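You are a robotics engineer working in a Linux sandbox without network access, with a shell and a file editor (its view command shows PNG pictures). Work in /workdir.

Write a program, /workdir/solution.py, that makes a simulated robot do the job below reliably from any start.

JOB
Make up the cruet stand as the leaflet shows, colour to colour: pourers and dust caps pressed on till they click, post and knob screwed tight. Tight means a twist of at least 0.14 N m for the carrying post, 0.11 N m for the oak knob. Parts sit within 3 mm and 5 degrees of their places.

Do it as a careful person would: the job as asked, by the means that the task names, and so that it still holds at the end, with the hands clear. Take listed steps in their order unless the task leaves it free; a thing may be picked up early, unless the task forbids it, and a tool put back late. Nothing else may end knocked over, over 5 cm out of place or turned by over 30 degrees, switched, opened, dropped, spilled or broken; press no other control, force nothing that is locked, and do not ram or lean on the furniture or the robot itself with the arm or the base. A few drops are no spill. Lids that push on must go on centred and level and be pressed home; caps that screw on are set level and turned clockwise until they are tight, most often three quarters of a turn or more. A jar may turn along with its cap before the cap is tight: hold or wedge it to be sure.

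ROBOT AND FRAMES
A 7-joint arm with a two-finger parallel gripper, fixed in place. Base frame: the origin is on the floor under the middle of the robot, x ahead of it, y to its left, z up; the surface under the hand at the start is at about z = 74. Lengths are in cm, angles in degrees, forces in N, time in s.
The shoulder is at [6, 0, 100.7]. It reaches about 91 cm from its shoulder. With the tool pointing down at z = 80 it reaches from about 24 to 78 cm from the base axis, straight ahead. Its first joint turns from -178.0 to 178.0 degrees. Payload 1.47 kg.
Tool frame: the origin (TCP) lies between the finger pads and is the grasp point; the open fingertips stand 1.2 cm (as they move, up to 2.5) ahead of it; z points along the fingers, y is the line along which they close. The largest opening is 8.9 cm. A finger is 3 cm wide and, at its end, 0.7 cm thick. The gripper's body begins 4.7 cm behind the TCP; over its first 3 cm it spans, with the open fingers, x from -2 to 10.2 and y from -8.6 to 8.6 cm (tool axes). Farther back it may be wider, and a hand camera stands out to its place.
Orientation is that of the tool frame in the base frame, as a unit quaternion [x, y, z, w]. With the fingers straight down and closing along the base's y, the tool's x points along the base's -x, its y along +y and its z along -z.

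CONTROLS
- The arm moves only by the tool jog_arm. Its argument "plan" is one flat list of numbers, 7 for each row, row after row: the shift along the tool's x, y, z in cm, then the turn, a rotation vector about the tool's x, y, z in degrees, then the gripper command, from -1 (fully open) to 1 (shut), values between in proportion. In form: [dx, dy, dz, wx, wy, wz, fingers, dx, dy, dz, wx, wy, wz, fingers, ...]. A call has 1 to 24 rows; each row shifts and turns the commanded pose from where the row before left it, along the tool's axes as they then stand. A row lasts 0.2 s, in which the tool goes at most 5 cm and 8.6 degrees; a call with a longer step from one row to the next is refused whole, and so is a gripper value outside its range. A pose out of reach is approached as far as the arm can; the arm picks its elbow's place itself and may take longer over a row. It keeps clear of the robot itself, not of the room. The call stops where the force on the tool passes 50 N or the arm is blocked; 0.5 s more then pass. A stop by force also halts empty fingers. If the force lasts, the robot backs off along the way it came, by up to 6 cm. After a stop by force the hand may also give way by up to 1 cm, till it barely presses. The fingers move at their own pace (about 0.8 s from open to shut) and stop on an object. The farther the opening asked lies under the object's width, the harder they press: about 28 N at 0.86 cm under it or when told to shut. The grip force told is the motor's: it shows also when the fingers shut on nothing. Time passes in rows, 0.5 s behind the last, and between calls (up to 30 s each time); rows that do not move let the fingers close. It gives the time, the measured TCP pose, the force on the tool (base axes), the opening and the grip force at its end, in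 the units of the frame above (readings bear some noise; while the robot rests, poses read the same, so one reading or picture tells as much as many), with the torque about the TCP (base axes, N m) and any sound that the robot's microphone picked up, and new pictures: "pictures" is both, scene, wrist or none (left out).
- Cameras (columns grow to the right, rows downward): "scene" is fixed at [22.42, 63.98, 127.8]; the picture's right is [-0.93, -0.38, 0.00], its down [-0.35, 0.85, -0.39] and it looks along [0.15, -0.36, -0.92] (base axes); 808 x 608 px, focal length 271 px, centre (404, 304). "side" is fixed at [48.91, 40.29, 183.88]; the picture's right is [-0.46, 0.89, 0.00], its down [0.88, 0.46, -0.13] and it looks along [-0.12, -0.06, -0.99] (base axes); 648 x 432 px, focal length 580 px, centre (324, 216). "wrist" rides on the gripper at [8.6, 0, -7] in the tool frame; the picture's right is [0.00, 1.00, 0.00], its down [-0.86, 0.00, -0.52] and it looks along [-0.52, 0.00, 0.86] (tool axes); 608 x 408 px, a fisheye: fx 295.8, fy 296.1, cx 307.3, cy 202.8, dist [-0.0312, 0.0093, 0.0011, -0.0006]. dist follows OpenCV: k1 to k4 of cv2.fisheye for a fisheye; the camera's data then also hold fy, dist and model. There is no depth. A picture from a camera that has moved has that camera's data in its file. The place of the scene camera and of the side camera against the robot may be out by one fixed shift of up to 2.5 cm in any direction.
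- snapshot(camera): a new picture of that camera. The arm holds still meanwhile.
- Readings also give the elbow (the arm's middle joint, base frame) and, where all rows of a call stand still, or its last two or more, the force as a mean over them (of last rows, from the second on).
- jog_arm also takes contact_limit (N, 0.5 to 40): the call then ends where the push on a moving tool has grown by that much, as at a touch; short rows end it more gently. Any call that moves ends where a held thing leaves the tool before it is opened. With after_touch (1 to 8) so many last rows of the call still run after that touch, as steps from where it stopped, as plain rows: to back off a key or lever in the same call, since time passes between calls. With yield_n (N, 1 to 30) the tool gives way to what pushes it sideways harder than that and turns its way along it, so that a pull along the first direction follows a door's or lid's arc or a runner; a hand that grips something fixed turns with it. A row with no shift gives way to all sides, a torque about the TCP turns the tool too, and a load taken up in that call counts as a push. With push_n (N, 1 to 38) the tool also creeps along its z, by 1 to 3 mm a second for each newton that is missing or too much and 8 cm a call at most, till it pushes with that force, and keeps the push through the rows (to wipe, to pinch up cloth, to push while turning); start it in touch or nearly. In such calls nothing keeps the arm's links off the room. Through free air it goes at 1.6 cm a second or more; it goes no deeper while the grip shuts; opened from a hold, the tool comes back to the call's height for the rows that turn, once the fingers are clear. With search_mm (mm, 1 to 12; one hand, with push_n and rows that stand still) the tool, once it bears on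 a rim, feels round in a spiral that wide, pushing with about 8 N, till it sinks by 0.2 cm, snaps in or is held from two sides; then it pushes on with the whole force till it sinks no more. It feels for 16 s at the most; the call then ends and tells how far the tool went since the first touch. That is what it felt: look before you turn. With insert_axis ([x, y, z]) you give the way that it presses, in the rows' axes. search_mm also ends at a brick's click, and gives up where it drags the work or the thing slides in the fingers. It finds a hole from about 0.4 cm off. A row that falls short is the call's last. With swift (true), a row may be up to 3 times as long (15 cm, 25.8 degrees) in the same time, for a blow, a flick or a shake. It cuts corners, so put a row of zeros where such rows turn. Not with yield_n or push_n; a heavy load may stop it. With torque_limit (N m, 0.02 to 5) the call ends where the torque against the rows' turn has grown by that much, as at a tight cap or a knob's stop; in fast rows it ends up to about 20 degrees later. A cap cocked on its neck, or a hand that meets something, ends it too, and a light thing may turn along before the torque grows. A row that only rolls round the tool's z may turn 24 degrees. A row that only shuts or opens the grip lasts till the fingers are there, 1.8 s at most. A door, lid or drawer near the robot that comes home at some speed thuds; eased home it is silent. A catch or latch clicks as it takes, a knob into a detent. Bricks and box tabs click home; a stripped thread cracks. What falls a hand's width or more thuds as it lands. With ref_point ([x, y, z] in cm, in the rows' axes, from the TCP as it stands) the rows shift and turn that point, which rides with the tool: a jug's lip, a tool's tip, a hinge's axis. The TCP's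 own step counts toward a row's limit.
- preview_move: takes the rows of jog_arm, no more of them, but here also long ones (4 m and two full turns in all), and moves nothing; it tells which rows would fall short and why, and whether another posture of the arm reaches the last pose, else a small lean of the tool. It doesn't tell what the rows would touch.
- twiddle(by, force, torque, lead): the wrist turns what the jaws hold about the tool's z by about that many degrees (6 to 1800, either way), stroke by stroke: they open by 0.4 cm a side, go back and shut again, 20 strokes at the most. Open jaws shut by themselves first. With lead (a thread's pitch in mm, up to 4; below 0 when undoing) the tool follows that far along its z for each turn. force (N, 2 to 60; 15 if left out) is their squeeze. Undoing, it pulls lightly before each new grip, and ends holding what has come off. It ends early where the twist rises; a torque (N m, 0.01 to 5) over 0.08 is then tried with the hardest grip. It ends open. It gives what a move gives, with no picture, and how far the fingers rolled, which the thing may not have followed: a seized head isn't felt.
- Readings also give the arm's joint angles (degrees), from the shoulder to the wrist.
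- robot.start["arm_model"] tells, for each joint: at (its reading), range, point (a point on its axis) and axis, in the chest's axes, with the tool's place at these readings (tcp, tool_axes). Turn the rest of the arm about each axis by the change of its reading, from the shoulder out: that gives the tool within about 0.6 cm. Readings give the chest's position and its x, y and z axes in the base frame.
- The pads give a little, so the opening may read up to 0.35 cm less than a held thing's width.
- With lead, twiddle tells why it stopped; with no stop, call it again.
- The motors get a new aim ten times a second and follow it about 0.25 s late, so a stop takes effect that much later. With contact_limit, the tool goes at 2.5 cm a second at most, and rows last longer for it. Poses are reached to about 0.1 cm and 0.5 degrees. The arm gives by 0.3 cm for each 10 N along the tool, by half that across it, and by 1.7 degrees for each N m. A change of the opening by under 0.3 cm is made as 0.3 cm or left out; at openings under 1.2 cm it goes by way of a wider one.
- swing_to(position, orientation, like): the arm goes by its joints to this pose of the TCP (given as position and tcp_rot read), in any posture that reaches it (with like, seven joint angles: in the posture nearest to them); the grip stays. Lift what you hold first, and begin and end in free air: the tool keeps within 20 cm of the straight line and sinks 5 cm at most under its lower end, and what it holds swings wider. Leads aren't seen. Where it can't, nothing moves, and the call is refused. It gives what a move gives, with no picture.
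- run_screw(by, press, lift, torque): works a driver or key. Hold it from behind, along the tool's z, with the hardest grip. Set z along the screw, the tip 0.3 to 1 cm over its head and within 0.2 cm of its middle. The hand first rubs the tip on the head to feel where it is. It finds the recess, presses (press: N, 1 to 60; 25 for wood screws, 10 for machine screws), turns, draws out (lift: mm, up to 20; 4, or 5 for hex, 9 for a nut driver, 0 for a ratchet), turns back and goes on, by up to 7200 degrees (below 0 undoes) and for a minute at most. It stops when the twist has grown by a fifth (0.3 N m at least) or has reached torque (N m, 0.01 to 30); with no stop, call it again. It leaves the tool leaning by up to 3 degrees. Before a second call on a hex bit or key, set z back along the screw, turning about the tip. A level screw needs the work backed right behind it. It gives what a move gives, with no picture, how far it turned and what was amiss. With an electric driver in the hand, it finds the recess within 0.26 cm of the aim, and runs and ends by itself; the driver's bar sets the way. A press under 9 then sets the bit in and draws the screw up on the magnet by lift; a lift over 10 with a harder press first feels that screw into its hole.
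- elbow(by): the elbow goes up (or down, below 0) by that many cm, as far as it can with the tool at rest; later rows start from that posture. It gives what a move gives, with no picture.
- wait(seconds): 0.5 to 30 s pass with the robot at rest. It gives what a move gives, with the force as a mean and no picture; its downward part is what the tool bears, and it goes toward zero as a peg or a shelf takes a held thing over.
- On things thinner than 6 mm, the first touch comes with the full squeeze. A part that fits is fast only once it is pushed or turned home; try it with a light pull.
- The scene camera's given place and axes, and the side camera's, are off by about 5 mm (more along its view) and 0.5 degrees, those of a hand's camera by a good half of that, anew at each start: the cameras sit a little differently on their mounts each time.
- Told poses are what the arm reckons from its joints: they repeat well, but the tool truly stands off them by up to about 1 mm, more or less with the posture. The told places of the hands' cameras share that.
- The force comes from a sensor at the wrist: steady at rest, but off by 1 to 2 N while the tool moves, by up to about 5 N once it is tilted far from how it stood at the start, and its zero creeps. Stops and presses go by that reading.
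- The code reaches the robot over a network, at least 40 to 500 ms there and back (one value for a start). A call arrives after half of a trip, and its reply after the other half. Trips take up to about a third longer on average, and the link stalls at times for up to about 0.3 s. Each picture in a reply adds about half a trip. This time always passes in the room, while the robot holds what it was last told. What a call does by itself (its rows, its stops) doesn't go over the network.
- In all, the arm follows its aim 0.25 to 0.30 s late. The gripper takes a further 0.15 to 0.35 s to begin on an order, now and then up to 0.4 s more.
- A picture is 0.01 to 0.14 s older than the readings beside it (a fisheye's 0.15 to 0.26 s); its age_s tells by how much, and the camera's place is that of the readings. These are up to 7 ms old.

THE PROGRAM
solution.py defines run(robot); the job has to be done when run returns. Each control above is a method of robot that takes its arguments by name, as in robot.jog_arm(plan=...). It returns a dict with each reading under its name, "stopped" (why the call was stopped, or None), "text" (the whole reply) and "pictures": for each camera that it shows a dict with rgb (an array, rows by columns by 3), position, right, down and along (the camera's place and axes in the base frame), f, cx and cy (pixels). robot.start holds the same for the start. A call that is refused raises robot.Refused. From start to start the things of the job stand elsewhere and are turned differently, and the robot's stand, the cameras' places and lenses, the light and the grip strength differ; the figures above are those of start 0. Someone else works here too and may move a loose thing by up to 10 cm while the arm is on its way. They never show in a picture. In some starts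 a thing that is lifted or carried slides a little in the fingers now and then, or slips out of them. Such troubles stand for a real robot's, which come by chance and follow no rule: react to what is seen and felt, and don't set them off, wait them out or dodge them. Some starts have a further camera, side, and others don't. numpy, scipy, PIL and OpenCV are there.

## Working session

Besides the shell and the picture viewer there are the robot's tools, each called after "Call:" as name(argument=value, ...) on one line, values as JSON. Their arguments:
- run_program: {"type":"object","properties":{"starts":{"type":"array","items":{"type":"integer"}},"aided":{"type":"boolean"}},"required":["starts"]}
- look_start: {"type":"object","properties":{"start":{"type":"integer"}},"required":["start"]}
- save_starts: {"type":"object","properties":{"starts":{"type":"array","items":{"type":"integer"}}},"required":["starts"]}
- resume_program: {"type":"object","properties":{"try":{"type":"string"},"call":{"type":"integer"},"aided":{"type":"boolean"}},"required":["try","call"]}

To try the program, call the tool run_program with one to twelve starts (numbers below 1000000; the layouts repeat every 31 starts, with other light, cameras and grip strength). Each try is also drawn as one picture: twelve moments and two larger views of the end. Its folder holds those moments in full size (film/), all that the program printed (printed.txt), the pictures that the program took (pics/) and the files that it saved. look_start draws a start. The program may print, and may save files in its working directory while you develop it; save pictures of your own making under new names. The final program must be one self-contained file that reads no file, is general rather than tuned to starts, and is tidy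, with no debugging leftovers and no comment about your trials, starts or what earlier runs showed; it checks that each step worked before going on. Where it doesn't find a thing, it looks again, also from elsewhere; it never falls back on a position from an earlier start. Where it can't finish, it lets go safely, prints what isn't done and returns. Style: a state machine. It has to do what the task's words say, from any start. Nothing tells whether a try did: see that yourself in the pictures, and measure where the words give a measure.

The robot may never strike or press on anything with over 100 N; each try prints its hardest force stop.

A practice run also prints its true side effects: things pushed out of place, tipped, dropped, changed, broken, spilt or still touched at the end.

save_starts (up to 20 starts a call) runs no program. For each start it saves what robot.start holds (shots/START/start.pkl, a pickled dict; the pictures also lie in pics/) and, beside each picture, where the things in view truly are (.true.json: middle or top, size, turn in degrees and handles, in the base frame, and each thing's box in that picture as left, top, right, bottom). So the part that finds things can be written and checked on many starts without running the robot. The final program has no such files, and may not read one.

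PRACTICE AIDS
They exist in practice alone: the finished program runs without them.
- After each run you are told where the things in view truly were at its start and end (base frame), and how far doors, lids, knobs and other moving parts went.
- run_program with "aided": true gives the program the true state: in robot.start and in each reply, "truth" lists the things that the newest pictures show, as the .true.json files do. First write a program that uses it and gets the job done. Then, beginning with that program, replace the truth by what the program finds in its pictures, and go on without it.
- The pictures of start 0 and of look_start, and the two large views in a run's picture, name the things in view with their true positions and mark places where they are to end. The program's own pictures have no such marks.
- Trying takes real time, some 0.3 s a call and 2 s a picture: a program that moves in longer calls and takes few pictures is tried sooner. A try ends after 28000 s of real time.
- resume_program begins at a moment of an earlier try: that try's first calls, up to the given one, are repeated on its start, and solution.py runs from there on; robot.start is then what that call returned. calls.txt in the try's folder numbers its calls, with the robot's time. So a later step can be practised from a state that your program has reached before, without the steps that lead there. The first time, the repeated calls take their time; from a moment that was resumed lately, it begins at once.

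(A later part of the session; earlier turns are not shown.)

```bash
cd /workdir && ls && wc -l src/* dbg.py && cat build.sh && cat src/a_head.py src/b_vision.py
```

```text
build.sh
cal.py
dbg.py
dev.py
dims.py
exp1.py
fix0.npy
fix3.npy
fixes.pkl
leaf.py
lib0.py
maps.pkl
mkfix.py
offline.py
pics
runs
shots
solution.py
src
start0
stats.py
tmp
tools.py
   44 src/a_head.py
  188 src/b_vision.py
  160 src/c_parts.py
  120 src/d_room.py
  149 src/e_table.py
   82 src/f_arm.py
  379 src/g_job.py
   43 dbg.py
 1165 total
#!/bin/bash
cd /workdir; cat src/[a-z]_*.py $1 > solution.py; python -c "import ast;ast.parse(open('/workdir/solution.py').read())"; wc -l solution.py
import itertools
import math
from collections import Counter
from dataclasses import dataclass

import cv2
import numpy as np
from scipy.ndimage import center_of_mass
from scipy.spatial.transform import Rotation

# Lengths are in cm, angles in degrees unless a name says otherwise.
TABLE = 74.0
UP = np.array([0.0, 0.0, 1.0])
COLOURS = ("blue", "red", "yellow", "green")


def unit(v):
    return v / np.maximum(np.linalg.norm(v, axis=-1, keepdims=True), 1e-9)


def wrap(angle):
    return (angle + 180.0) % 360.0 - 180.0


def heading(angle):
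    return np.array([math.cos(math.radians(angle)), math.sin(math.radians(angle)), 0.0])


def bearing(v):
    return math.degrees(math.atan2(v[1], v[0]))


def turn(vector):
    """The rotation matrix of a rotation vector in degrees."""
    return cv2.Rodrigues(np.radians(np.asarray(vector, float)))[0]


def at_height(point, z):
    return np.array([point[0], point[1], z], float)


def gap(a, b):
    """The distance between two points as seen from above."""
    return math.hypot(a[0] - b[0], a[1] - b[1])


# ---------------------------------------------------------------- pictures

# Hue at which a tint begins, is full, begins to fade and ends; least saturation.
TINTS = {
    "red": ((-24, -14, 11, 19), 0.38),
    "wood": ((12, 21, 35, 40), 0.26),
    "yellow": ((34, 39, 56, 66), 0.38),
    "green": ((66, 82, 135, 155), 0.24),
    "blue": ((190, 205, 240, 255), 0.28),
}


class View:
    """A picture of the hand camera, balanced so that the table is white."""

    def __init__(self, picture, fix=np.zeros(6)):
        self.told_axes = np.array([picture[k] for k in ("right", "down", "along")], float).T
        self.told_origin = np.array(picture["position"], float)
        self.focal = np.array([picture["f"], picture.get("fy", picture["f"])], float)
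        self.centre = np.array([picture["cx"], picture["cy"]], float)
        self.dist = picture.get("dist") if picture.get("model") == "fisheye" else None
        self.correct(fix)
        rgb = np.asarray(picture["rgb"], np.float32)[..., :3]
        some = rgb[::4, ::4].reshape(-1, 3)
        high, low = some.max(1), some.min(1)
        pale = some[(high > 90) & (high < 252) & (high - low < 0.27 * high)]
        if len(pale) > 200:
            white = np.median(pale[pale.max(1) >= np.percentile(pale.max(1), 30)], axis=0)
        else:
            white = np.full(3, 200, np.float32)
        self.rgb = cv2.GaussianBlur(rgb / white, (0, 0), 0.6)
        hue, self.saturation, self.value = cv2.split(cv2.cvtColor(self.rgb, cv2.COLOR_RGB2HSV))
        self.hue = (hue + 60) % 360 - 60
        self.maps = {}

    def correct(self, fix):
        """Applies the camera's shift and turn on its mount."""
        self.origin = self.told_origin + self.told_axes @ fix[:3]
        self.axes = self.told_axes @ turn(fix[3:])

    def _bend(self, angle):
        k, s = self.dist, angle * angle
        return 1 + s * (k[0] + s * (k[1] + s * (k[2] + s * k[3])))

    def project(self, points):
        d = (points - self.origin) @ self.axes
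        if self.dist is None:
            return self.centre + self.focal * d[..., :2] / np.maximum(d[..., 2:], 1e-3)
        off = np.maximum(np.hypot(d[..., :1], d[..., 1:2]), 1e-9)
        angle = np.minimum(np.arctan2(off, d[..., 2:]), 1.7)
        return self.centre + self.focal * d[..., :2] * angle * self._bend(angle) / off

    def ray(self, pixels):
        flat = (np.asarray(pixels, float) - self.centre) / self.focal
        if self.dist is None:
            return unit(np.concatenate([flat, np.ones_like(flat[..., :1])], -1)) @ self.axes.T
        angle = bent = np.linalg.norm(flat, axis=-1, keepdims=True)
        for _ in range(5):
            angle = bent / self._bend(angle)
        return np.concatenate([unit(flat) * np.sin(angle), np.cos(angle)], -1) @ self.axes.T

    def hit(self, pixels, z):
        """Where the pixels' rays meet the level z; far away for rays that don't."""
        d = self.ray(pixels)
        return self.origin + d * (self.origin[2] - z) / np.maximum(-d[..., 2:], 1e-3)

    def scale(self, point):
        """Pixels for each cm at a point."""
        return self.focal[0] / np.linalg.norm(point - self.origin)

    def tint(self, name):
        """The saturation of the pixels that have this hue."""
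        if name not in self.maps:
            a, b, c, d = TINTS[name][0]
            window = np.clip(np.minimum((self.hue - a) / (b - a), (d - self.hue) / (d - c)), 0, 1)
            self.maps[name] = self.saturation * window * np.clip((self.value - 0.08) / 0.08, 0, 1)
        return self.maps[name]

    @staticmethod
    def read(image, pixels):
        """Values at an array of pixels with two leading axes; NaN outside the picture."""
        pixels = pixels.astype(np.float32)
        return cv2.remap(image, pixels[..., 0], pixels[..., 1], cv2.INTER_LINEAR, borderValue=(math.nan,) * 3)


class Shape:
    """A round part, by its profile of (radius, height) corners, anticlockwise.

    A profile of two corners is a painted band on a larger body.
    """

    def __init__(self, *profile, count=48):
        self.profile = np.array(profile, float)
        self.painted = len(profile) == 2
        self.middle = self.profile[:, 1].mean()
        self.radius = self.profile[:, 0].max()
        self.around = np.linspace(-math.pi, math.pi, count, endpoint=False)

    def outline(self, eye):
        """Points of the outline seen from eye, with their tangents and outward directions."""
        distance, towards = math.hypot(eye[0], eye[1]), math.atan2(eye[1], eye[0])
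        corners, marks = self.profile, []
        steps = np.roll(corners, -1, 0) - corners
        along = unit(steps)
        normal = along[:, ::-1] * [1, -1]
        offset = normal[:, 1] * (eye[2] - corners[:, 1]) - normal[:, 0] * corners[:, 0]
        facing = normal[:, :1] * distance * np.cos(self.around) + offset[:, None] > 0
        for i, (r, z) in enumerate(corners):
            if self.painted:
                rim, out = facing[0], -along[i]
            else:
                rim, out = facing[i] != facing[i - 1], normal[i] + normal[i - 1]
            if r > 0 and (self.painted or np.dot(along[i], normal[i - 1]) < 0):
                marks += [(a, r, z, 1, 0, 0, *out) for a in self.around[rim]]
            if abs(offset[i]) < abs(normal[i, 0]) * distance and not (self.painted and i) and normal[i, 0] > 0:
                edge = math.acos(-offset[i] / (normal[i, 0] * distance))
                length = np.linalg.norm(steps[i]) * math.sin(math.atan2(distance, abs(eye[2] - z)))
                count = round(length / self.radius * len(self.around) / (2 * math.pi))
                for share, a in itertools.product((np.arange(count) + 0.5) / max(count, 1), (edge, -edge)):
                    marks.append((a, *(corners[i] + share * steps[i]), 0, *along[i], *normal[i]))
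        m = np.array(marks).reshape(-1, 8)
        c, s = np.cos(m[:, 0] + towards), np.sin(m[:, 0] + towards)
        return (np.stack([m[:, 1] * c, m[:, 1] * s, m[:, 2]], 1),
                np.stack([m[:, 4] * c - m[:, 3] * s, m[:, 4] * s + m[:, 3] * c, m[:, 5]], 1),
                np.stack([m[:, 6] * c, m[:, 6] * s, m[:, 7]], 1))


def find_edges(view, shape, tint, origin, axes, reach):
    """Looks across a shape's outline for where its tint ends.

    Gives the outline's points (in the shape's frame), their normals in the picture,
    the edges found, and for each whether it is a true edge.
    """
    points, tangents, outward = shape.outline((view.origin - origin) @ axes)
    if not len(points):
        return points, np.zeros((0, 2)), np.zeros((0, 2)), np.zeros(0, bool)
    nudged = np.stack([points, points + 0.01 * tangents, points + 0.01 * outward])
    pixels, ahead, beyond = view.project(nudged @ axes.T + origin)
    normals = unit((ahead - pixels)[:, ::-1] * [1, -1])
    normals *= np.where(np.sum(normals * (beyond - pixels), 1) < 0, -1, 1)[:, None]

    def across(image, offsets):
        return view.read(image, pixels[:, None] + offsets[..., None] * normals[:, None])

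    offsets = np.arange(-reach - 1, reach + 1.1, 0.5)
    values = across(view.tint(tint), offsets)
    fall = np.nan_to_num(values[:, :-4] - values[:, 4:])
    best = np.argmax(fall * np.exp(-0.5 * (offsets[2:-2] / (1.3 * reach)) ** 2), 1)
    rows, least = np.arange(len(points)), TINTS[tint][1]
    true = (fall[rows, best] > 0.3 * least) & (values[rows, best] > 0.8 * least)
    # The tint tells which edge it is; the plain colours tell where it lies.
    near = offsets[best + 2, None] + np.arange(-2.5, 3.1, 0.5)
    colours = np.nan_to_num(across(view.rgb, near))
    change = colours[:, 3:] - colours[:, :-3]
    steep = np.einsum("nkc,nc->nk", change, colours[:, 9] - colours[:, 2])
    weight = np.maximum(steep - 0.6 * steep.max(1, keepdims=True), 1e-9)
    shift = np.sum(weight * (near[:, :-3] + 0.75), 1) / weight.sum(1)
    return points, normals, pixels + shift[:, None] * normals, true


def settle(scene, start, spread, reaches=(6, 3, 2)):
    """Fits parameters so that the outlines of scene(parameters) lie on the edges in the pictures.

    scene gives a list of (view, shape, tint, origin, axes); spread tells how far each parameter
    may be from its start. Returns the parameters and, for each outline, the share that was found.
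    """
    start, spread = np.array(start, float), np.array(spread, float)
    values, free = start.copy(), np.flatnonzero(spread)

    def misses(trial):
        return [np.sum((view.project(e[0] @ axes.T + origin) - e[2]) * e[1], 1)
                for (view, _, _, origin, axes), e in zip(scene(trial), edges)]

    for reach in reaches:
        edges = [find_edges(*item, reach) for item in scene(values)]
        true = np.concatenate([e[3] for e in edges])
        miss = np.concatenate(misses(values))
        slope = np.stack([(np.concatenate(misses(values + 0.01 * np.eye(len(values))[i])) - miss) / 0.01
                          for i in free], 1) * spread[free]
        step, drift = np.zeros(len(free)), ((values - start)[free] / spread[free])
        for width in np.geomspace(reach, max(0.5, reach / 5), 5):
            weight = 0.5 * true / (1 + ((miss + slope @ step) / width) ** 2) ** 2
            step = -np.linalg.solve(slope.T * weight @ slope + np.eye(len(free)), slope.T * weight @ miss + drift)
        values[free] += step * spread[free]
    found = [np.sum(e[3] * np.exp(-(m / 1.2) ** 2)) / max(len(m), 1) for m, e in zip(misses(values), edges)]
    return values, np.array(found)
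```

```bash
cd /workdir && cat src/c_parts.py src/d_room.py
```

```text
# ---------------------------------------------------------------- the parts

BASE_TOP = TABLE + 2.9
WELLS = {"blue": (4.7, -4.7, 0), "red": (-4.7, -4.7, 0), "yellow": (4.7, 4.7, 0), "green": (-4.7, 4.7, 0)}
RING = Shape((3.39, 0), (2.84, 0))
LEVEL = np.eye(3)
LEAFLET_SLOPE = math.tan(math.radians(30))


@dataclass(frozen=True)
class Kind:
    """A sort of part. Heights are of its foot, or counted up from its foot."""

    name: str
    rest: float            # where it waits
    entry: float           # where it first meets the stand
    seat: float            # where it ends
    hold: float            # the fingertips when it is gripped
    width: float           # between the fingers
    body: tuple            # cylinders (radius, top) that cover it
    shape: Shape = None    # its coloured or wooden piece
    area: tuple = None     # least and most of that piece that a camera sees, in cm2
    likeness: float = 0    # least share of that piece's outline to believe in it
    torque: float = 0      # N m to screw it home
    clicks: bool = False


BALL = [(round(1.9 * math.sin(a), 3), 2.87 - 1.9 * math.cos(a)) for a in np.linspace(0, math.pi, 13)]
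POST = Kind("post", 74.5, 78.2, 76.8, 16.5, 2.25, ((1.2, 19.0), (0.3, 20.4)), torque=0.2)
CRUET = Kind("cruet", TABLE, 76.9, 75.2, 11.7, 2.25, ((2.45, 11.0), (1.3, 13.8)),
             Shape((2.41, 4.0), (2.42, 7.87)), (2, 70), 0.45)
COLLAR = Kind("collar", TABLE, 89.0, 86.4, 0.05, 3.92, ((2.0, 1.1),),
              Shape((1.27, 0), (1.97, 0), (2.02, 1.0), (1.25, 1.02)), (4, 16), 0.6)
POURER = Kind("pourer", 75.4, 89.0, 87.2, 1.8, 2.6, ((1.3, 3.3), (0.45, 7.2)),
              Shape((0, 1.75), (1.3, 1.75), (1.3, 2.66), (0, 2.66)), (0.8, 8), 0.35, clicks=True)
CAP = Kind("cap", TABLE, 94.4, 93.0, 0.5, 1.47, ((0.75, 1.8),),
           Shape((0, 0), (0.71, 0), (0.74, 1.62), (0.55, 1.82), (0, 1.82), count=32), (1.1, 4.5), 0.65, clicks=True)
KNOB = Kind("knob", TABLE, 97.2, 95.8, 1.4, 3.8, ((1.9, 4.8),), Shape(*BALL), (7, 19), 0.6, torque=0.16)
RACK = {"red": 0.0, "green": 4.5, "blue": 9.0, "yellow": 13.5, None: 18.8}


@dataclass(eq=False)
class Part:
    """One part; its colour is that of the well it belongs to."""

    kind: Kind
    colour: str = None
    foot: np.ndarray = None
    fitted: bool = False

    def __str__(self):
        return f"{self.kind.name} ({self.colour})" if self.colour else self.kind.name

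    @property
    def tint(self):
        return "wood" if self.kind in (COLLAR, KNOB) else self.colour

    def item(self, view, foot, axes=LEVEL):
        return view, self.kind.shape, self.tint, foot, axes


def plan_grid(x, y, z):
    return np.stack([*np.meshgrid(x, y, indexing="ij"), np.full((len(x), len(y)), z)], -1)


def spot_base(view):
    """Looks for the four coloured rings; gives x, y and turn of the base, or None."""
    grid = plan_grid(np.arange(-60, 90, 0.4), np.arange(-75, 90, 0.4), BASE_TOP)
    pixels = view.project(grid)
    radius = np.hypot(*np.mgrid[-13:14, -13:14]) * 0.4
    ring, beside = abs(radius - 3.1) < 0.45, (abs(radius - 3.1) > 0.9) & (radius < 5.2)
    kernel = np.float32(ring / ring.sum() - beside / beside.sum())
    likeness = {}
    for colour in COLOURS:
        tinted = np.clip(np.nan_to_num(view.read(view.tint(colour), pixels)) / TINTS[colour][1] * 2 - 0.7, 0, 1)
        likeness[colour] = np.clip(cv2.dilate(cv2.filter2D(tinted, -1, kernel), np.ones((3, 3))), 0, None) ** 0.5
    best, found = 0.47, None
    for yaw in range(-180, 180, 5):
        score = sum(np.roll(likeness[c], -np.round(turn(yaw * UP) @ WELLS[c] / 0.4).astype(int)[:2], (0, 1))
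                    for c in COLOURS) / 4
        if score.max() > best:
            best, found = score.max(), np.array([*grid[np.unravel_index(score.argmax(), score.shape)][:2], yaw])
    return found


def rings(view, base):
    return [(view, RING, c, at_height(base, BASE_TOP) + turn(base[2] * UP) @ WELLS[c], LEVEL) for c in COLOURS]


def calibrate(views, base):
    """Finds the base and how the camera sits on its mount, from several views of the rings."""
    def scene(values):
        for view in views:
            view.correct(values[3:])
        return [item for view in views for item in rings(view, values[:3])]

    values, found = settle(scene, [*base, 0, 0, 0, 0, 0, 0], [1, 1, 3, 0.3, 0.3, 0.6, 0.3, 0.3, 0.3], (9, 6, 4, 2, 2))
    return values[:3], values[3:], found


def locate(part, views, guess, spread=0.5, rise=0.0):
    """Fits an upright part near guess; gives its foot and the share of its outline in each view."""
    reach = min(max(spread * max(view.scale(guess) for view in views), 3), 10)
    place, found = settle(lambda p: [part.item(view, p) for view in views], guess, [spread, spread, rise],
                          (reach, 0.6 * reach, 2))
    return place, found


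def spot(part, view, plausible):
    """All places where the picture seems to show this part waiting, with how well it fits."""
    kind, tint = part.kind, view.tint(part.tint)
    count, labels, boxes, _ = cv2.connectedComponentsWithStats(np.uint8(tint > TINTS[part.tint][1]))
    places = []
    for label in range(1, count):
        left, top, width, height, area = boxes[label]
        if not 12 <= area <= 25000:
            continue
        window = np.s_[top:top + height, left:left + width]
        weight = np.float32(labels[window] == label)
        if kind.shape.painted:
            weight = np.maximum(weight * tint[window] - 0.8 * np.percentile(tint[window][weight > 0], 95), 0)
        pixel = np.array(center_of_mass(weight))[::-1] + (left, top)
        middle = view.hit(pixel, kind.rest + kind.shape.middle)
        if kind.shape.painted:
            middle = middle + 0.8 * kind.shape.radius * unit(at_height(middle - view.origin, 0))
        if kind.area[0] < area / view.scale(middle) ** 2 < kind.area[1] and plausible(middle):
            foot, found = locate(part, [view], at_height(middle, kind.rest), 0.5 * kind.shape.radius)
            places.append((found[0], foot))
    return places


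def spot_leaflet(views, base):
    """Finds the leaning plane on which the views agree about print; gives its foot's middle and its bearing."""
    inks = []
    for view in views:
        dark = view.rgb.min(2)
        paper = cv2.morphologyEx(dark, cv2.MORPH_CLOSE, np.ones((21, 21)))
        ink = np.clip((0.88 - dark / np.maximum(paper, 0.1)) / 0.3, 0, 1) * (paper > 0.6)
        inks.append(cv2.GaussianBlur(np.float32(ink), (0, 0), 1.5))
    eye, pixels = views[0].origin, np.argwhere(inks[0] > 0.5)[:, ::-1]
    ground = views[0].hit(pixels, TABLE)[:, :2]
    pixels = pixels[(np.linalg.norm(ground - base[:2], axis=1) > 13) & (np.linalg.norm(ground, axis=1) > 64)]
    rays = views[0].ray(pixels[::len(pixels) // 500 + 1])
    planes = []
    for angle in bearing(base) + np.arange(-60, 61, 2.0):
        normal = heading(angle) - LEAFLET_SLOPE * UP
        depths = base[:2] @ normal[:2] + np.arange(8, 45, 0.7)
        points = eye + rays * ((depths[:, None] - (eye - TABLE * UP) @ normal) / np.maximum(rays @ normal, 1e-3))[..., None]
        agreement = sum(np.nan_to_num(np.minimum(view.read(ink, view.project(points)), 0.6) - 0.3)
                        for view, ink in zip(views[1:], inks[1:]))
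        planes += zip(np.sum(agreement * (points[..., 2] > TABLE + 2), 1), depths, itertools.repeat(angle))
    _, depth, angle = max(planes)
    foot, left = at_height(depth * heading(angle), TABLE), heading(angle + 90)
    sideways = base[:2] @ left[:2] + np.arange(-45, 45, 0.25)
    sheet = foot + sideways[:, None, None] * left + np.arange(2, 22, 0.25)[:, None] * (UP + LEAFLET_SLOPE * heading(angle))
    shared = np.sort([np.nan_to_num(view.read(ink, view.project(sheet))) for view, ink in zip(views, inks)], 0)[-2]
    printed = np.convolve(np.minimum(np.mean(shared > 0.3, 1), 0.12), np.ones(160), "same")
    return foot + left * np.mean(sideways[printed >= 0.96 * printed.max()]), angle


# ---------------------------------------------------------------- room to move in
# A pose is (x, y, z, twist, pitch). At twist 0 the camera is on the side away from the
# shoulder; pitch tips the fingers towards the camera's side.

SHOULDER = np.array([6.0, 0.0, 100.7])
UPPER_ARM, FOREARM, STRETCH = 29.8, 35.1, 63.9
OPEN = 8.88


def azimuth(points):
    points = np.asarray(points, float)
    return np.degrees(np.arctan2(points[..., 1] - SHOULDER[1], points[..., 0] - SHOULDER[0]))


def pose_at(point, twist=0.0, pitch=0.0):
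    return np.array([*point[:3], twist, pitch], float)


def raised(pose, by):
    return pose + [0, 0, by, 0, 0]


def tool_axes(poses):
    yaw, pitch = np.radians(azimuth(poses) - poses[..., 3]), np.radians(poses[..., 4:5])
    level = np.stack([np.cos(yaw), np.sin(yaw), 0 * yaw], -1)
    return np.stack([level * np.cos(pitch) + UP * np.sin(pitch), np.cross(-UP, level),
                     level * np.sin(pitch) - UP * np.cos(pitch)], -1)


def between(a, b, step):
    """Poses from a (left out) to b, at most step cm and 8 degrees apart."""
    angle = abs(b[3] - a[3]) + abs(b[4] - a[4]) + 1.3 * abs(wrap(azimuth(b) - azimuth(a)))
    count = max(1, math.ceil(np.linalg.norm(b[:3] - a[:3]) / step), math.ceil(angle / 8.0))
    return a + np.outer(np.arange(1, count + 1) / count, b - a)


def hand_balls(width):
    """Balls (x, y, z, radius) in the tool's frame that cover the hand."""
    half = width / 2
    tip = math.sqrt(5.7 ** 2 - (half - 0.8) ** 2) - 3.18
    balls = [(9.2, 0, -7.6, 2.4), (6.3, 0, -10.5, 1.5), (0, 0, -10.5, 3.8), (0, 0, -14.5, 4.6),
             (-4.5, 0, -14.5, 3.0), (0, 0, -20, 4.8), (0, 0, -25, 5.0)]
    for s in (1, -1):
        balls += [(0, 1.8 * s, -6.9, 2.3), (0, s * (half + 2.4), -5.6, 2.0), (0, s * (half / 2 + 3.6), -9, 1.8),
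                  (0, s * (half + 1.0), tip - 3.6, 1.6), (0, s * (half + 0.45), tip - 0.5, 0.55)]
        balls += [(x, s * (half + 0.45), tip - back, 0.55) for x in (-1, 1) for back in (0.5, 1.7)]
    return np.array(balls, float)


def block(centre, radius, top, half=(0, 0), yaw=0):
    """An obstacle: an upright cylinder, or a box with half sides."""
    return (centre[0], centre[1], radius, top, *half, math.cos(math.radians(yaw)), math.sin(math.radians(yaw)))


def distance(blocks, points):
    """From each point to the nearest block."""
    x, y, radius, top, half_x, half_y, c, s = np.array(blocks, np.float32).reshape(-1, 8).T
    points = points.astype(np.float32)
    dx, dy = points[..., :1] - x, points[..., 1:2] - y
    u, v = np.maximum(abs(dx * c + dy * s) - half_x, 0), np.maximum(abs(dy * c - dx * s) - half_y, 0)
    aside, above = np.maximum(np.sqrt(u * u + v * v) - radius, 0), np.maximum(points[..., 2:] - top, 0)
    return np.sqrt(np.min(aside * aside + above * above, -1, initial=1e4))


class Space:
    """Tells how much room the arm has, with its opening and its load, and finds ways."""

    def __init__(self, blocks, walls, width, load=()):
        self.blocks, self.walls = np.array(blocks), walls
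        self.hand = hand_balls(width)
        self.load = np.array(load, float).reshape(-1, 4)

    def room(self, poses):
        """The least clearance at each pose; negative where the pose is out of reach."""
        axes, tcp = tool_axes(poses), poses[:, :3]
        along, out = axes[:, :, 2], at_height(-SHOULDER, 0) + tcp * [1, 1, 0]
        wrist = tcp - 24.7 * along - 7.6 * unit(out - along * np.sum(out * along, 1, keepdims=True))
        span = np.linalg.norm(wrist - SHOULDER, axis=1, keepdims=True)
        line = (wrist - SHOULDER) / span
        part = (span ** 2 + UPPER_ARM ** 2 - FOREARM ** 2) / (2 * span)
        elbow = SHOULDER + part * line + np.sqrt(np.maximum(UPPER_ARM ** 2 - part ** 2, 0)) * unit(UP - line * line[:, 2:])
        balls = np.vstack([self.hand, self.load])
        centres = np.concatenate([tcp[:, None] + balls[:, :3] @ axes.transpose(0, 2, 1),
                                  wrist[:, None] + np.linspace(0, 0.84, 7)[:, None] * (elbow - wrist)[:, None]], 1)
        radii = np.concatenate([balls[:, 3], [6.0] + [5.2] * 6])
        clearance = np.min(np.minimum(distance(self.blocks, centres), self.walls(centres)) - radii, 1)
        return np.where((span[:, 0] < STRETCH) & (np.linalg.norm(out, axis=1) > 20), clearance, -9.0)

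    def way(self, start, goal, height_cost=0.0):
        """The corners of a clear way from start to goal, or None."""
        ends = np.array([start, goal])
        tight = self.room(ends)

        def clear(pairs):
            runs = [between(a, b, 2.0) for a, b in pairs]
            poses = np.vstack(runs)
            need = np.min(tight + 0.15 * np.linalg.norm(poses[:, None, :3] - ends[:, :3], axis=2), 1, initial=2.0)
            spare = self.room(poses) - need
            return np.minimum.reduceat(spare, np.cumsum([0] + [len(r) for r in runs[:-1]])) > -0.15

        def cost(a, b):
            length = np.linalg.norm(b[..., :3] - a[..., :3], axis=-1) + 0.5 * abs(b[..., 3] - a[..., 3]) / 8
            return length * (1 + height_cost * ((a[..., 2] + b[..., 2]) / 2 - TABLE))

        sides = []
        for end in ends:
            out, left = heading(azimuth(end)), heading(azimuth(end) + 90)
            levels = [z for z in {end[2], *ends[:, 2], end[2] + 3, end[2] + 8, 101, 107, 115} if z >= end[2]]
            corners = [pose_at(at_height(end[:3] + a * out + b * left, z), *end[3:])
                       for a in (0, 7, -7, -16, -27) for b in (0, 10, -10) for z in levels]
            sides.append(np.array(corners)[clear([(end, c) for c in corners])])
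        first, last = sides
        order = np.argsort(cost(start, first)[:, None] + cost(first[:, None], last) + cost(last, goal), axis=None)
        for batch in np.array_split(order, len(order) // 25 + 1):
            pairs = [(first[i // len(last)], last[i % len(last)]) for i in batch]
            for pair in itertools.compress(pairs, clear(pairs) if pairs else ()):
                return [*pair, goal]
        return None
```

```bash
cd /workdir && cat src/e_table.py src/f_arm.py
```

```text
# ---------------------------------------------------------------- what is on the table

class Table:
    """Where the base, the rack, the leaflet and the parts are, as last seen."""

    def __init__(self):
        self.base = self.rack = self.leaflet = None
        self.sides = (0.0, 0.0)
        self.parts = [Part(POST), *(Part(kind, c) for kind in (CRUET, COLLAR, POURER, CAP) for c in COLOURS), Part(KNOB)]
        self.held = None

    def of(self, kind, colour=None):
        return next(p for p in self.parts if p.kind is kind and p.colour == colour)

    def waiting(self, *kinds):
        return [p for p in self.parts if p.kind in kinds and not p.fitted and p is not self.held]

    def column(self, part):
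        """The part and all others that belong over the same spot of the base."""
        return [p for p in self.parts if p is part or (p.fitted and p.colour == part.colour)]

    def place_for(self, part):
        well = turn(self.base[2] * UP) @ WELLS[part.colour] if part.colour else 0
        return at_height(self.base, part.kind.seat) + well

    def blocks(self, skip=(), rack=True):
        blocks = [block(self.base, 0, BASE_TOP, (8.7, 8.7), self.base[2])]
        if rack and self.rack is not None:
            blocks.append(block(self.rack + 9.5 * heading(self.rack[2]), 0, 77.1, (12.1, 2.8), self.rack[2]))
        return blocks + [block(p.foot, radius, p.foot[2] + top) for p in self.parts for radius, top in p.kind.body
                         if p.foot is not None and p is not self.held and p not in skip]

    def walls(self, points):
        """From each point to the leaflet or the wall behind it."""
        foot, angle = self.leaflet
        depth, aside = (points - foot) @ heading(angle), (points - foot) @ heading(angle + 90)
        before = ((points[..., 2] - TABLE) * LEAFLET_SLOPE - depth) / math.hypot(1, LEAFLET_SLOPE)
        sheet = np.hypot(np.maximum(before, 0), np.maximum(abs(aside) - 22.5, 0))
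        return np.minimum(sheet, 18 - depth)

    def bounds(self, points):
        """The same, with the two ends of the work place."""
        aside = (points - self.leaflet[0]) @ heading(self.leaflet[1] + 90)
        return np.min([self.walls(points), aside - self.sides[0], self.sides[1] - aside], 0)

    def space(self, width, load=(), skip=(), rack=True):
        return Space(self.blocks(skip, rack), self.bounds, width, load)

    def shows(self, view, point, skip=(), rack=True):
        """Whether a point is within reach and no known thing hides it."""
        sight = point + np.arange(0, 25, 0.7)[:, None] * unit(view.origin - point)
        return (20 < gap(point, SHOULDER) < 92 and self.walls(sight[:6]).min() > 0
                and distance(self.blocks(skip, rack), sight).min() > 0)

    def move_base(self, base):
        """Takes the base's new place, and that of all that stands on it."""
        for part in self.parts:
            if part.fitted:
                arm = part.foot - at_height(self.base, 0)
                part.foot = at_height(base, 0) + turn((base[2] - self.base[2]) * UP) @ arm
        self.base = base

    def see_base(self, view):
        """Checks the base's place in a picture; tells whether it was seen."""
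        for attempt in range(2):
            guess = spot_base(view) if attempt else self.base
            if guess is not None:
                base, found = settle(lambda p: rings(view, p), guess, [0.5, 0.5, 2], (7, 4, 2) if attempt else (4, 2, 2))
                if np.sort(found)[-3:].mean() > 0.3:
                    self.move_base(base)
                    return True
        return False

    def see_rack(self, views):
        """Finds the rack, and so the post, by the row of pourers; tells whether it was seen."""
        pourers = [p for p in self.waiting(POURER) if p.foot is None or p.foot[2] == POURER.rest]
        inside = pourers + self.waiting(POST)

        def slot(rack, part):
            return at_height(rack + RACK[part.colour] * heading(rack[2]), part.kind.rest)

        def fit(guess):
            rack, found = settle(lambda r: [p.item(v, slot(r, p)) for p in pourers for v in views], guess, [0.4, 0.4, 2], (4, 2))
            return np.sort(found.reshape(len(pourers), -1))[:, -2:].mean(), rack

        score, rack = fit(self.rack) if self.rack is not None else (0, None)
        for view in views if score < POURER.likeness else ():
            seen = [(RACK[p.colour], foot) for p in pourers
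                    for found, foot in spot(p, view, lambda point: self.shows(view, point, inside, False)) if found > 0.25]
            for (a, first), (b, second) in itertools.product(seen, seen):
                if (b > a or len(pourers) == 1) and abs(gap(first, second) - (b - a)) < 0.6:
                    yaw = bearing(second - first) if b > a else self.rack[2]
                    score, rack = max((score, rack), fit(at_height(first - a * heading(yaw), yaw)), key=lambda f: f[0])
            if score > 1.3 * POURER.likeness:
                break
        if score >= POURER.likeness:
            self.rack = rack
            for part in inside:
                part.foot = slot(rack, part)
        return score >= POURER.likeness

    def see_part(self, part, views, near=None):
        """Searches the pictures for a loose part, anywhere or near a point; tells whether it was seen."""
        places = []
        for view in views:
            def plausible(point):
                return ((near is None or gap(point, near) < 14) and self.shows(view, point, [part])
                        and all(gap(point, foot) > 0.8 for _, foot in places))

            for found, foot in spot(part, view, plausible):
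                if found > 0.8 * part.kind.likeness:
                    foot, found = locate(part, views, foot, 0.3)
                    places.append((np.sort(found)[-2:].mean(), foot))
        places = [(score - 0.01 * max(gap(foot, self.base) - 25, 0), foot) for score, foot in places
                  if score > part.kind.likeness]
        if places:
            part.foot = max(places, key=lambda place: place[0])[1]
        return bool(places)

    def identify(self, views):
        """Finds the parts whose places aren't known, the large ones first."""
        for kind in (CRUET, POURER, KNOB, COLLAR, CAP):
            for part in self.waiting(kind):
                if part.foot is None:
                    self.see_rack(views) if kind is POURER else self.see_part(part, views)

    def fence(self, margin):
        """Widens the work place to this margin beyond the outermost parts."""
        foot, angle = self.leaflet
        aside = (np.array([SHOULDER] + [p.foot for p in self.parts if p.foot is not None]) - foot) @ heading(angle + 90)
        self.sides = (min(self.sides[0], aside.min() - margin), max(self.sides[1], aside.max() + margin))

    def update(self, view):
        """Follows the loose parts in a new picture; gives those that it shows."""
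        seen = []
        for part in self.waiting(CRUET, KNOB, COLLAR, CAP):
            if part.foot is None:
                continue
            foot, found = locate(part, [view], part.foot)
            if found[0] > part.kind.likeness:
                if np.linalg.norm(foot - view.origin) < 30 or gap(foot, part.foot) > 0.5:
                    part.foot = foot
                seen.append(part)
        for part in self.waiting(CRUET, KNOB, COLLAR, CAP):
            if part not in seen and part.foot is not None and self.see_part(part, [view], part.foot):
                seen.append(part)
        return seen


# ---------------------------------------------------------------- the arm

class Arm:
    """Moves the hand through poses and keeps the latest readings."""

    def __init__(self, robot):
        self.robot = robot
        self.fingers = -1.0
        self.fix = np.zeros(6)
        self.heard = ""
        self.take(robot.start)

    def take(self, reply):
        self.reply = reply
        self.position = np.array(reply["position"], float)
        self.axes = Rotation.from_quat(reply["tcp_rot"]).as_matrix()
        self.width = reply["width"]
        self.joints = np.array(reply["joint angles"], float)
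        self.heard += str(reply.get("heard") or "")
        twist = azimuth(self.position) - bearing(self.axes[:, 1]) - 90
        pitch = math.degrees(math.asin(self.axes[2, 0]))
        self.pose = pose_at(self.position, self.joints[6] + wrap(twist - self.joints[6]), pitch)
        return reply

    def jog(self, rows, pictures="none", **options):
        """Runs rows of six numbers; tells whether they ran to their end."""
        for begin in range(0, len(rows), 24):
            plan = [float(v) for row in rows[begin:begin + 24] for v in (*row, self.fingers)]
            shown = pictures if begin + 24 >= len(rows) else "none"
            if self.take(self.robot.jog_arm(plan=plan, pictures=shown, **options))["stopped"]:
                return False
        return True

    def follow(self, corners, step=4.0, rest=0, **options):
        """Goes straight from corner to corner, then rests for some rows."""
        rows, pose, place, axes = [], self.pose, self.position, self.axes
        for corner in corners:
            if rows and np.allclose(corner, pose):
                continue
            rows += [np.zeros(6)] * bool(rows)
            for pose in between(pose, corner, step):
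                then = tool_axes(pose)
                rows.append([*(pose[:3] - place) @ axes, *Rotation.from_matrix(axes.T @ then).as_rotvec(degrees=True)])
                place, axes = pose[:3], then
        return self.jog(rows + [np.zeros(6)] * rest, **options)

    def trim(self, pose, tip=np.zeros(3), within=0.05):
        """Corrects the pose until a point that rides with the tool is in its place."""
        for _ in range(3):
            miss = pose[:3] + tool_axes(pose) @ tip - self.position - self.axes @ tip
            if np.linalg.norm(miss[:2]) < within and abs(miss[2]) < 2 * within:
                break
            self.jog([[*miss @ self.axes, 0, 0, 0], np.zeros(6)])

    def set_fingers(self, width, now=True):
        self.fingers = float(np.clip(1 - 2 * width / OPEN, -1, 1))
        if now:
            self.jog([np.zeros(6)])

    def ease(self):
        """Backs off until the hand no longer presses down."""
        push = self.reply["ft_force"][2]
        if push > 3:
            self.jog([[*0.03 * (push - 1) * UP @ self.axes, 0, 0, 0], np.zeros(6)])

    def look(self):
        """The picture that came with the last move, or a new one."""
        pictures = self.reply.pop("pictures", None) or {}
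        if "wrist" not in pictures:
            pictures = self.robot.snapshot(camera="wrist")["pictures"]
        return View(pictures["wrist"], self.fix)

    def raise_elbow(self):
        """Brings the arm back to its upright posture; the hand must be in free air."""
        like = [float(azimuth(self.position)), *self.joints[1:]]
        like[2], like[4], like[6] = 0.0, 0.0, float(self.pose[3])
        try:
            self.take(self.robot.swing_to(position=self.reply["position"], orientation=self.reply["tcp_rot"], like=like))
        except self.robot.Refused:
            self.take(self.robot.elbow(by=15))
```

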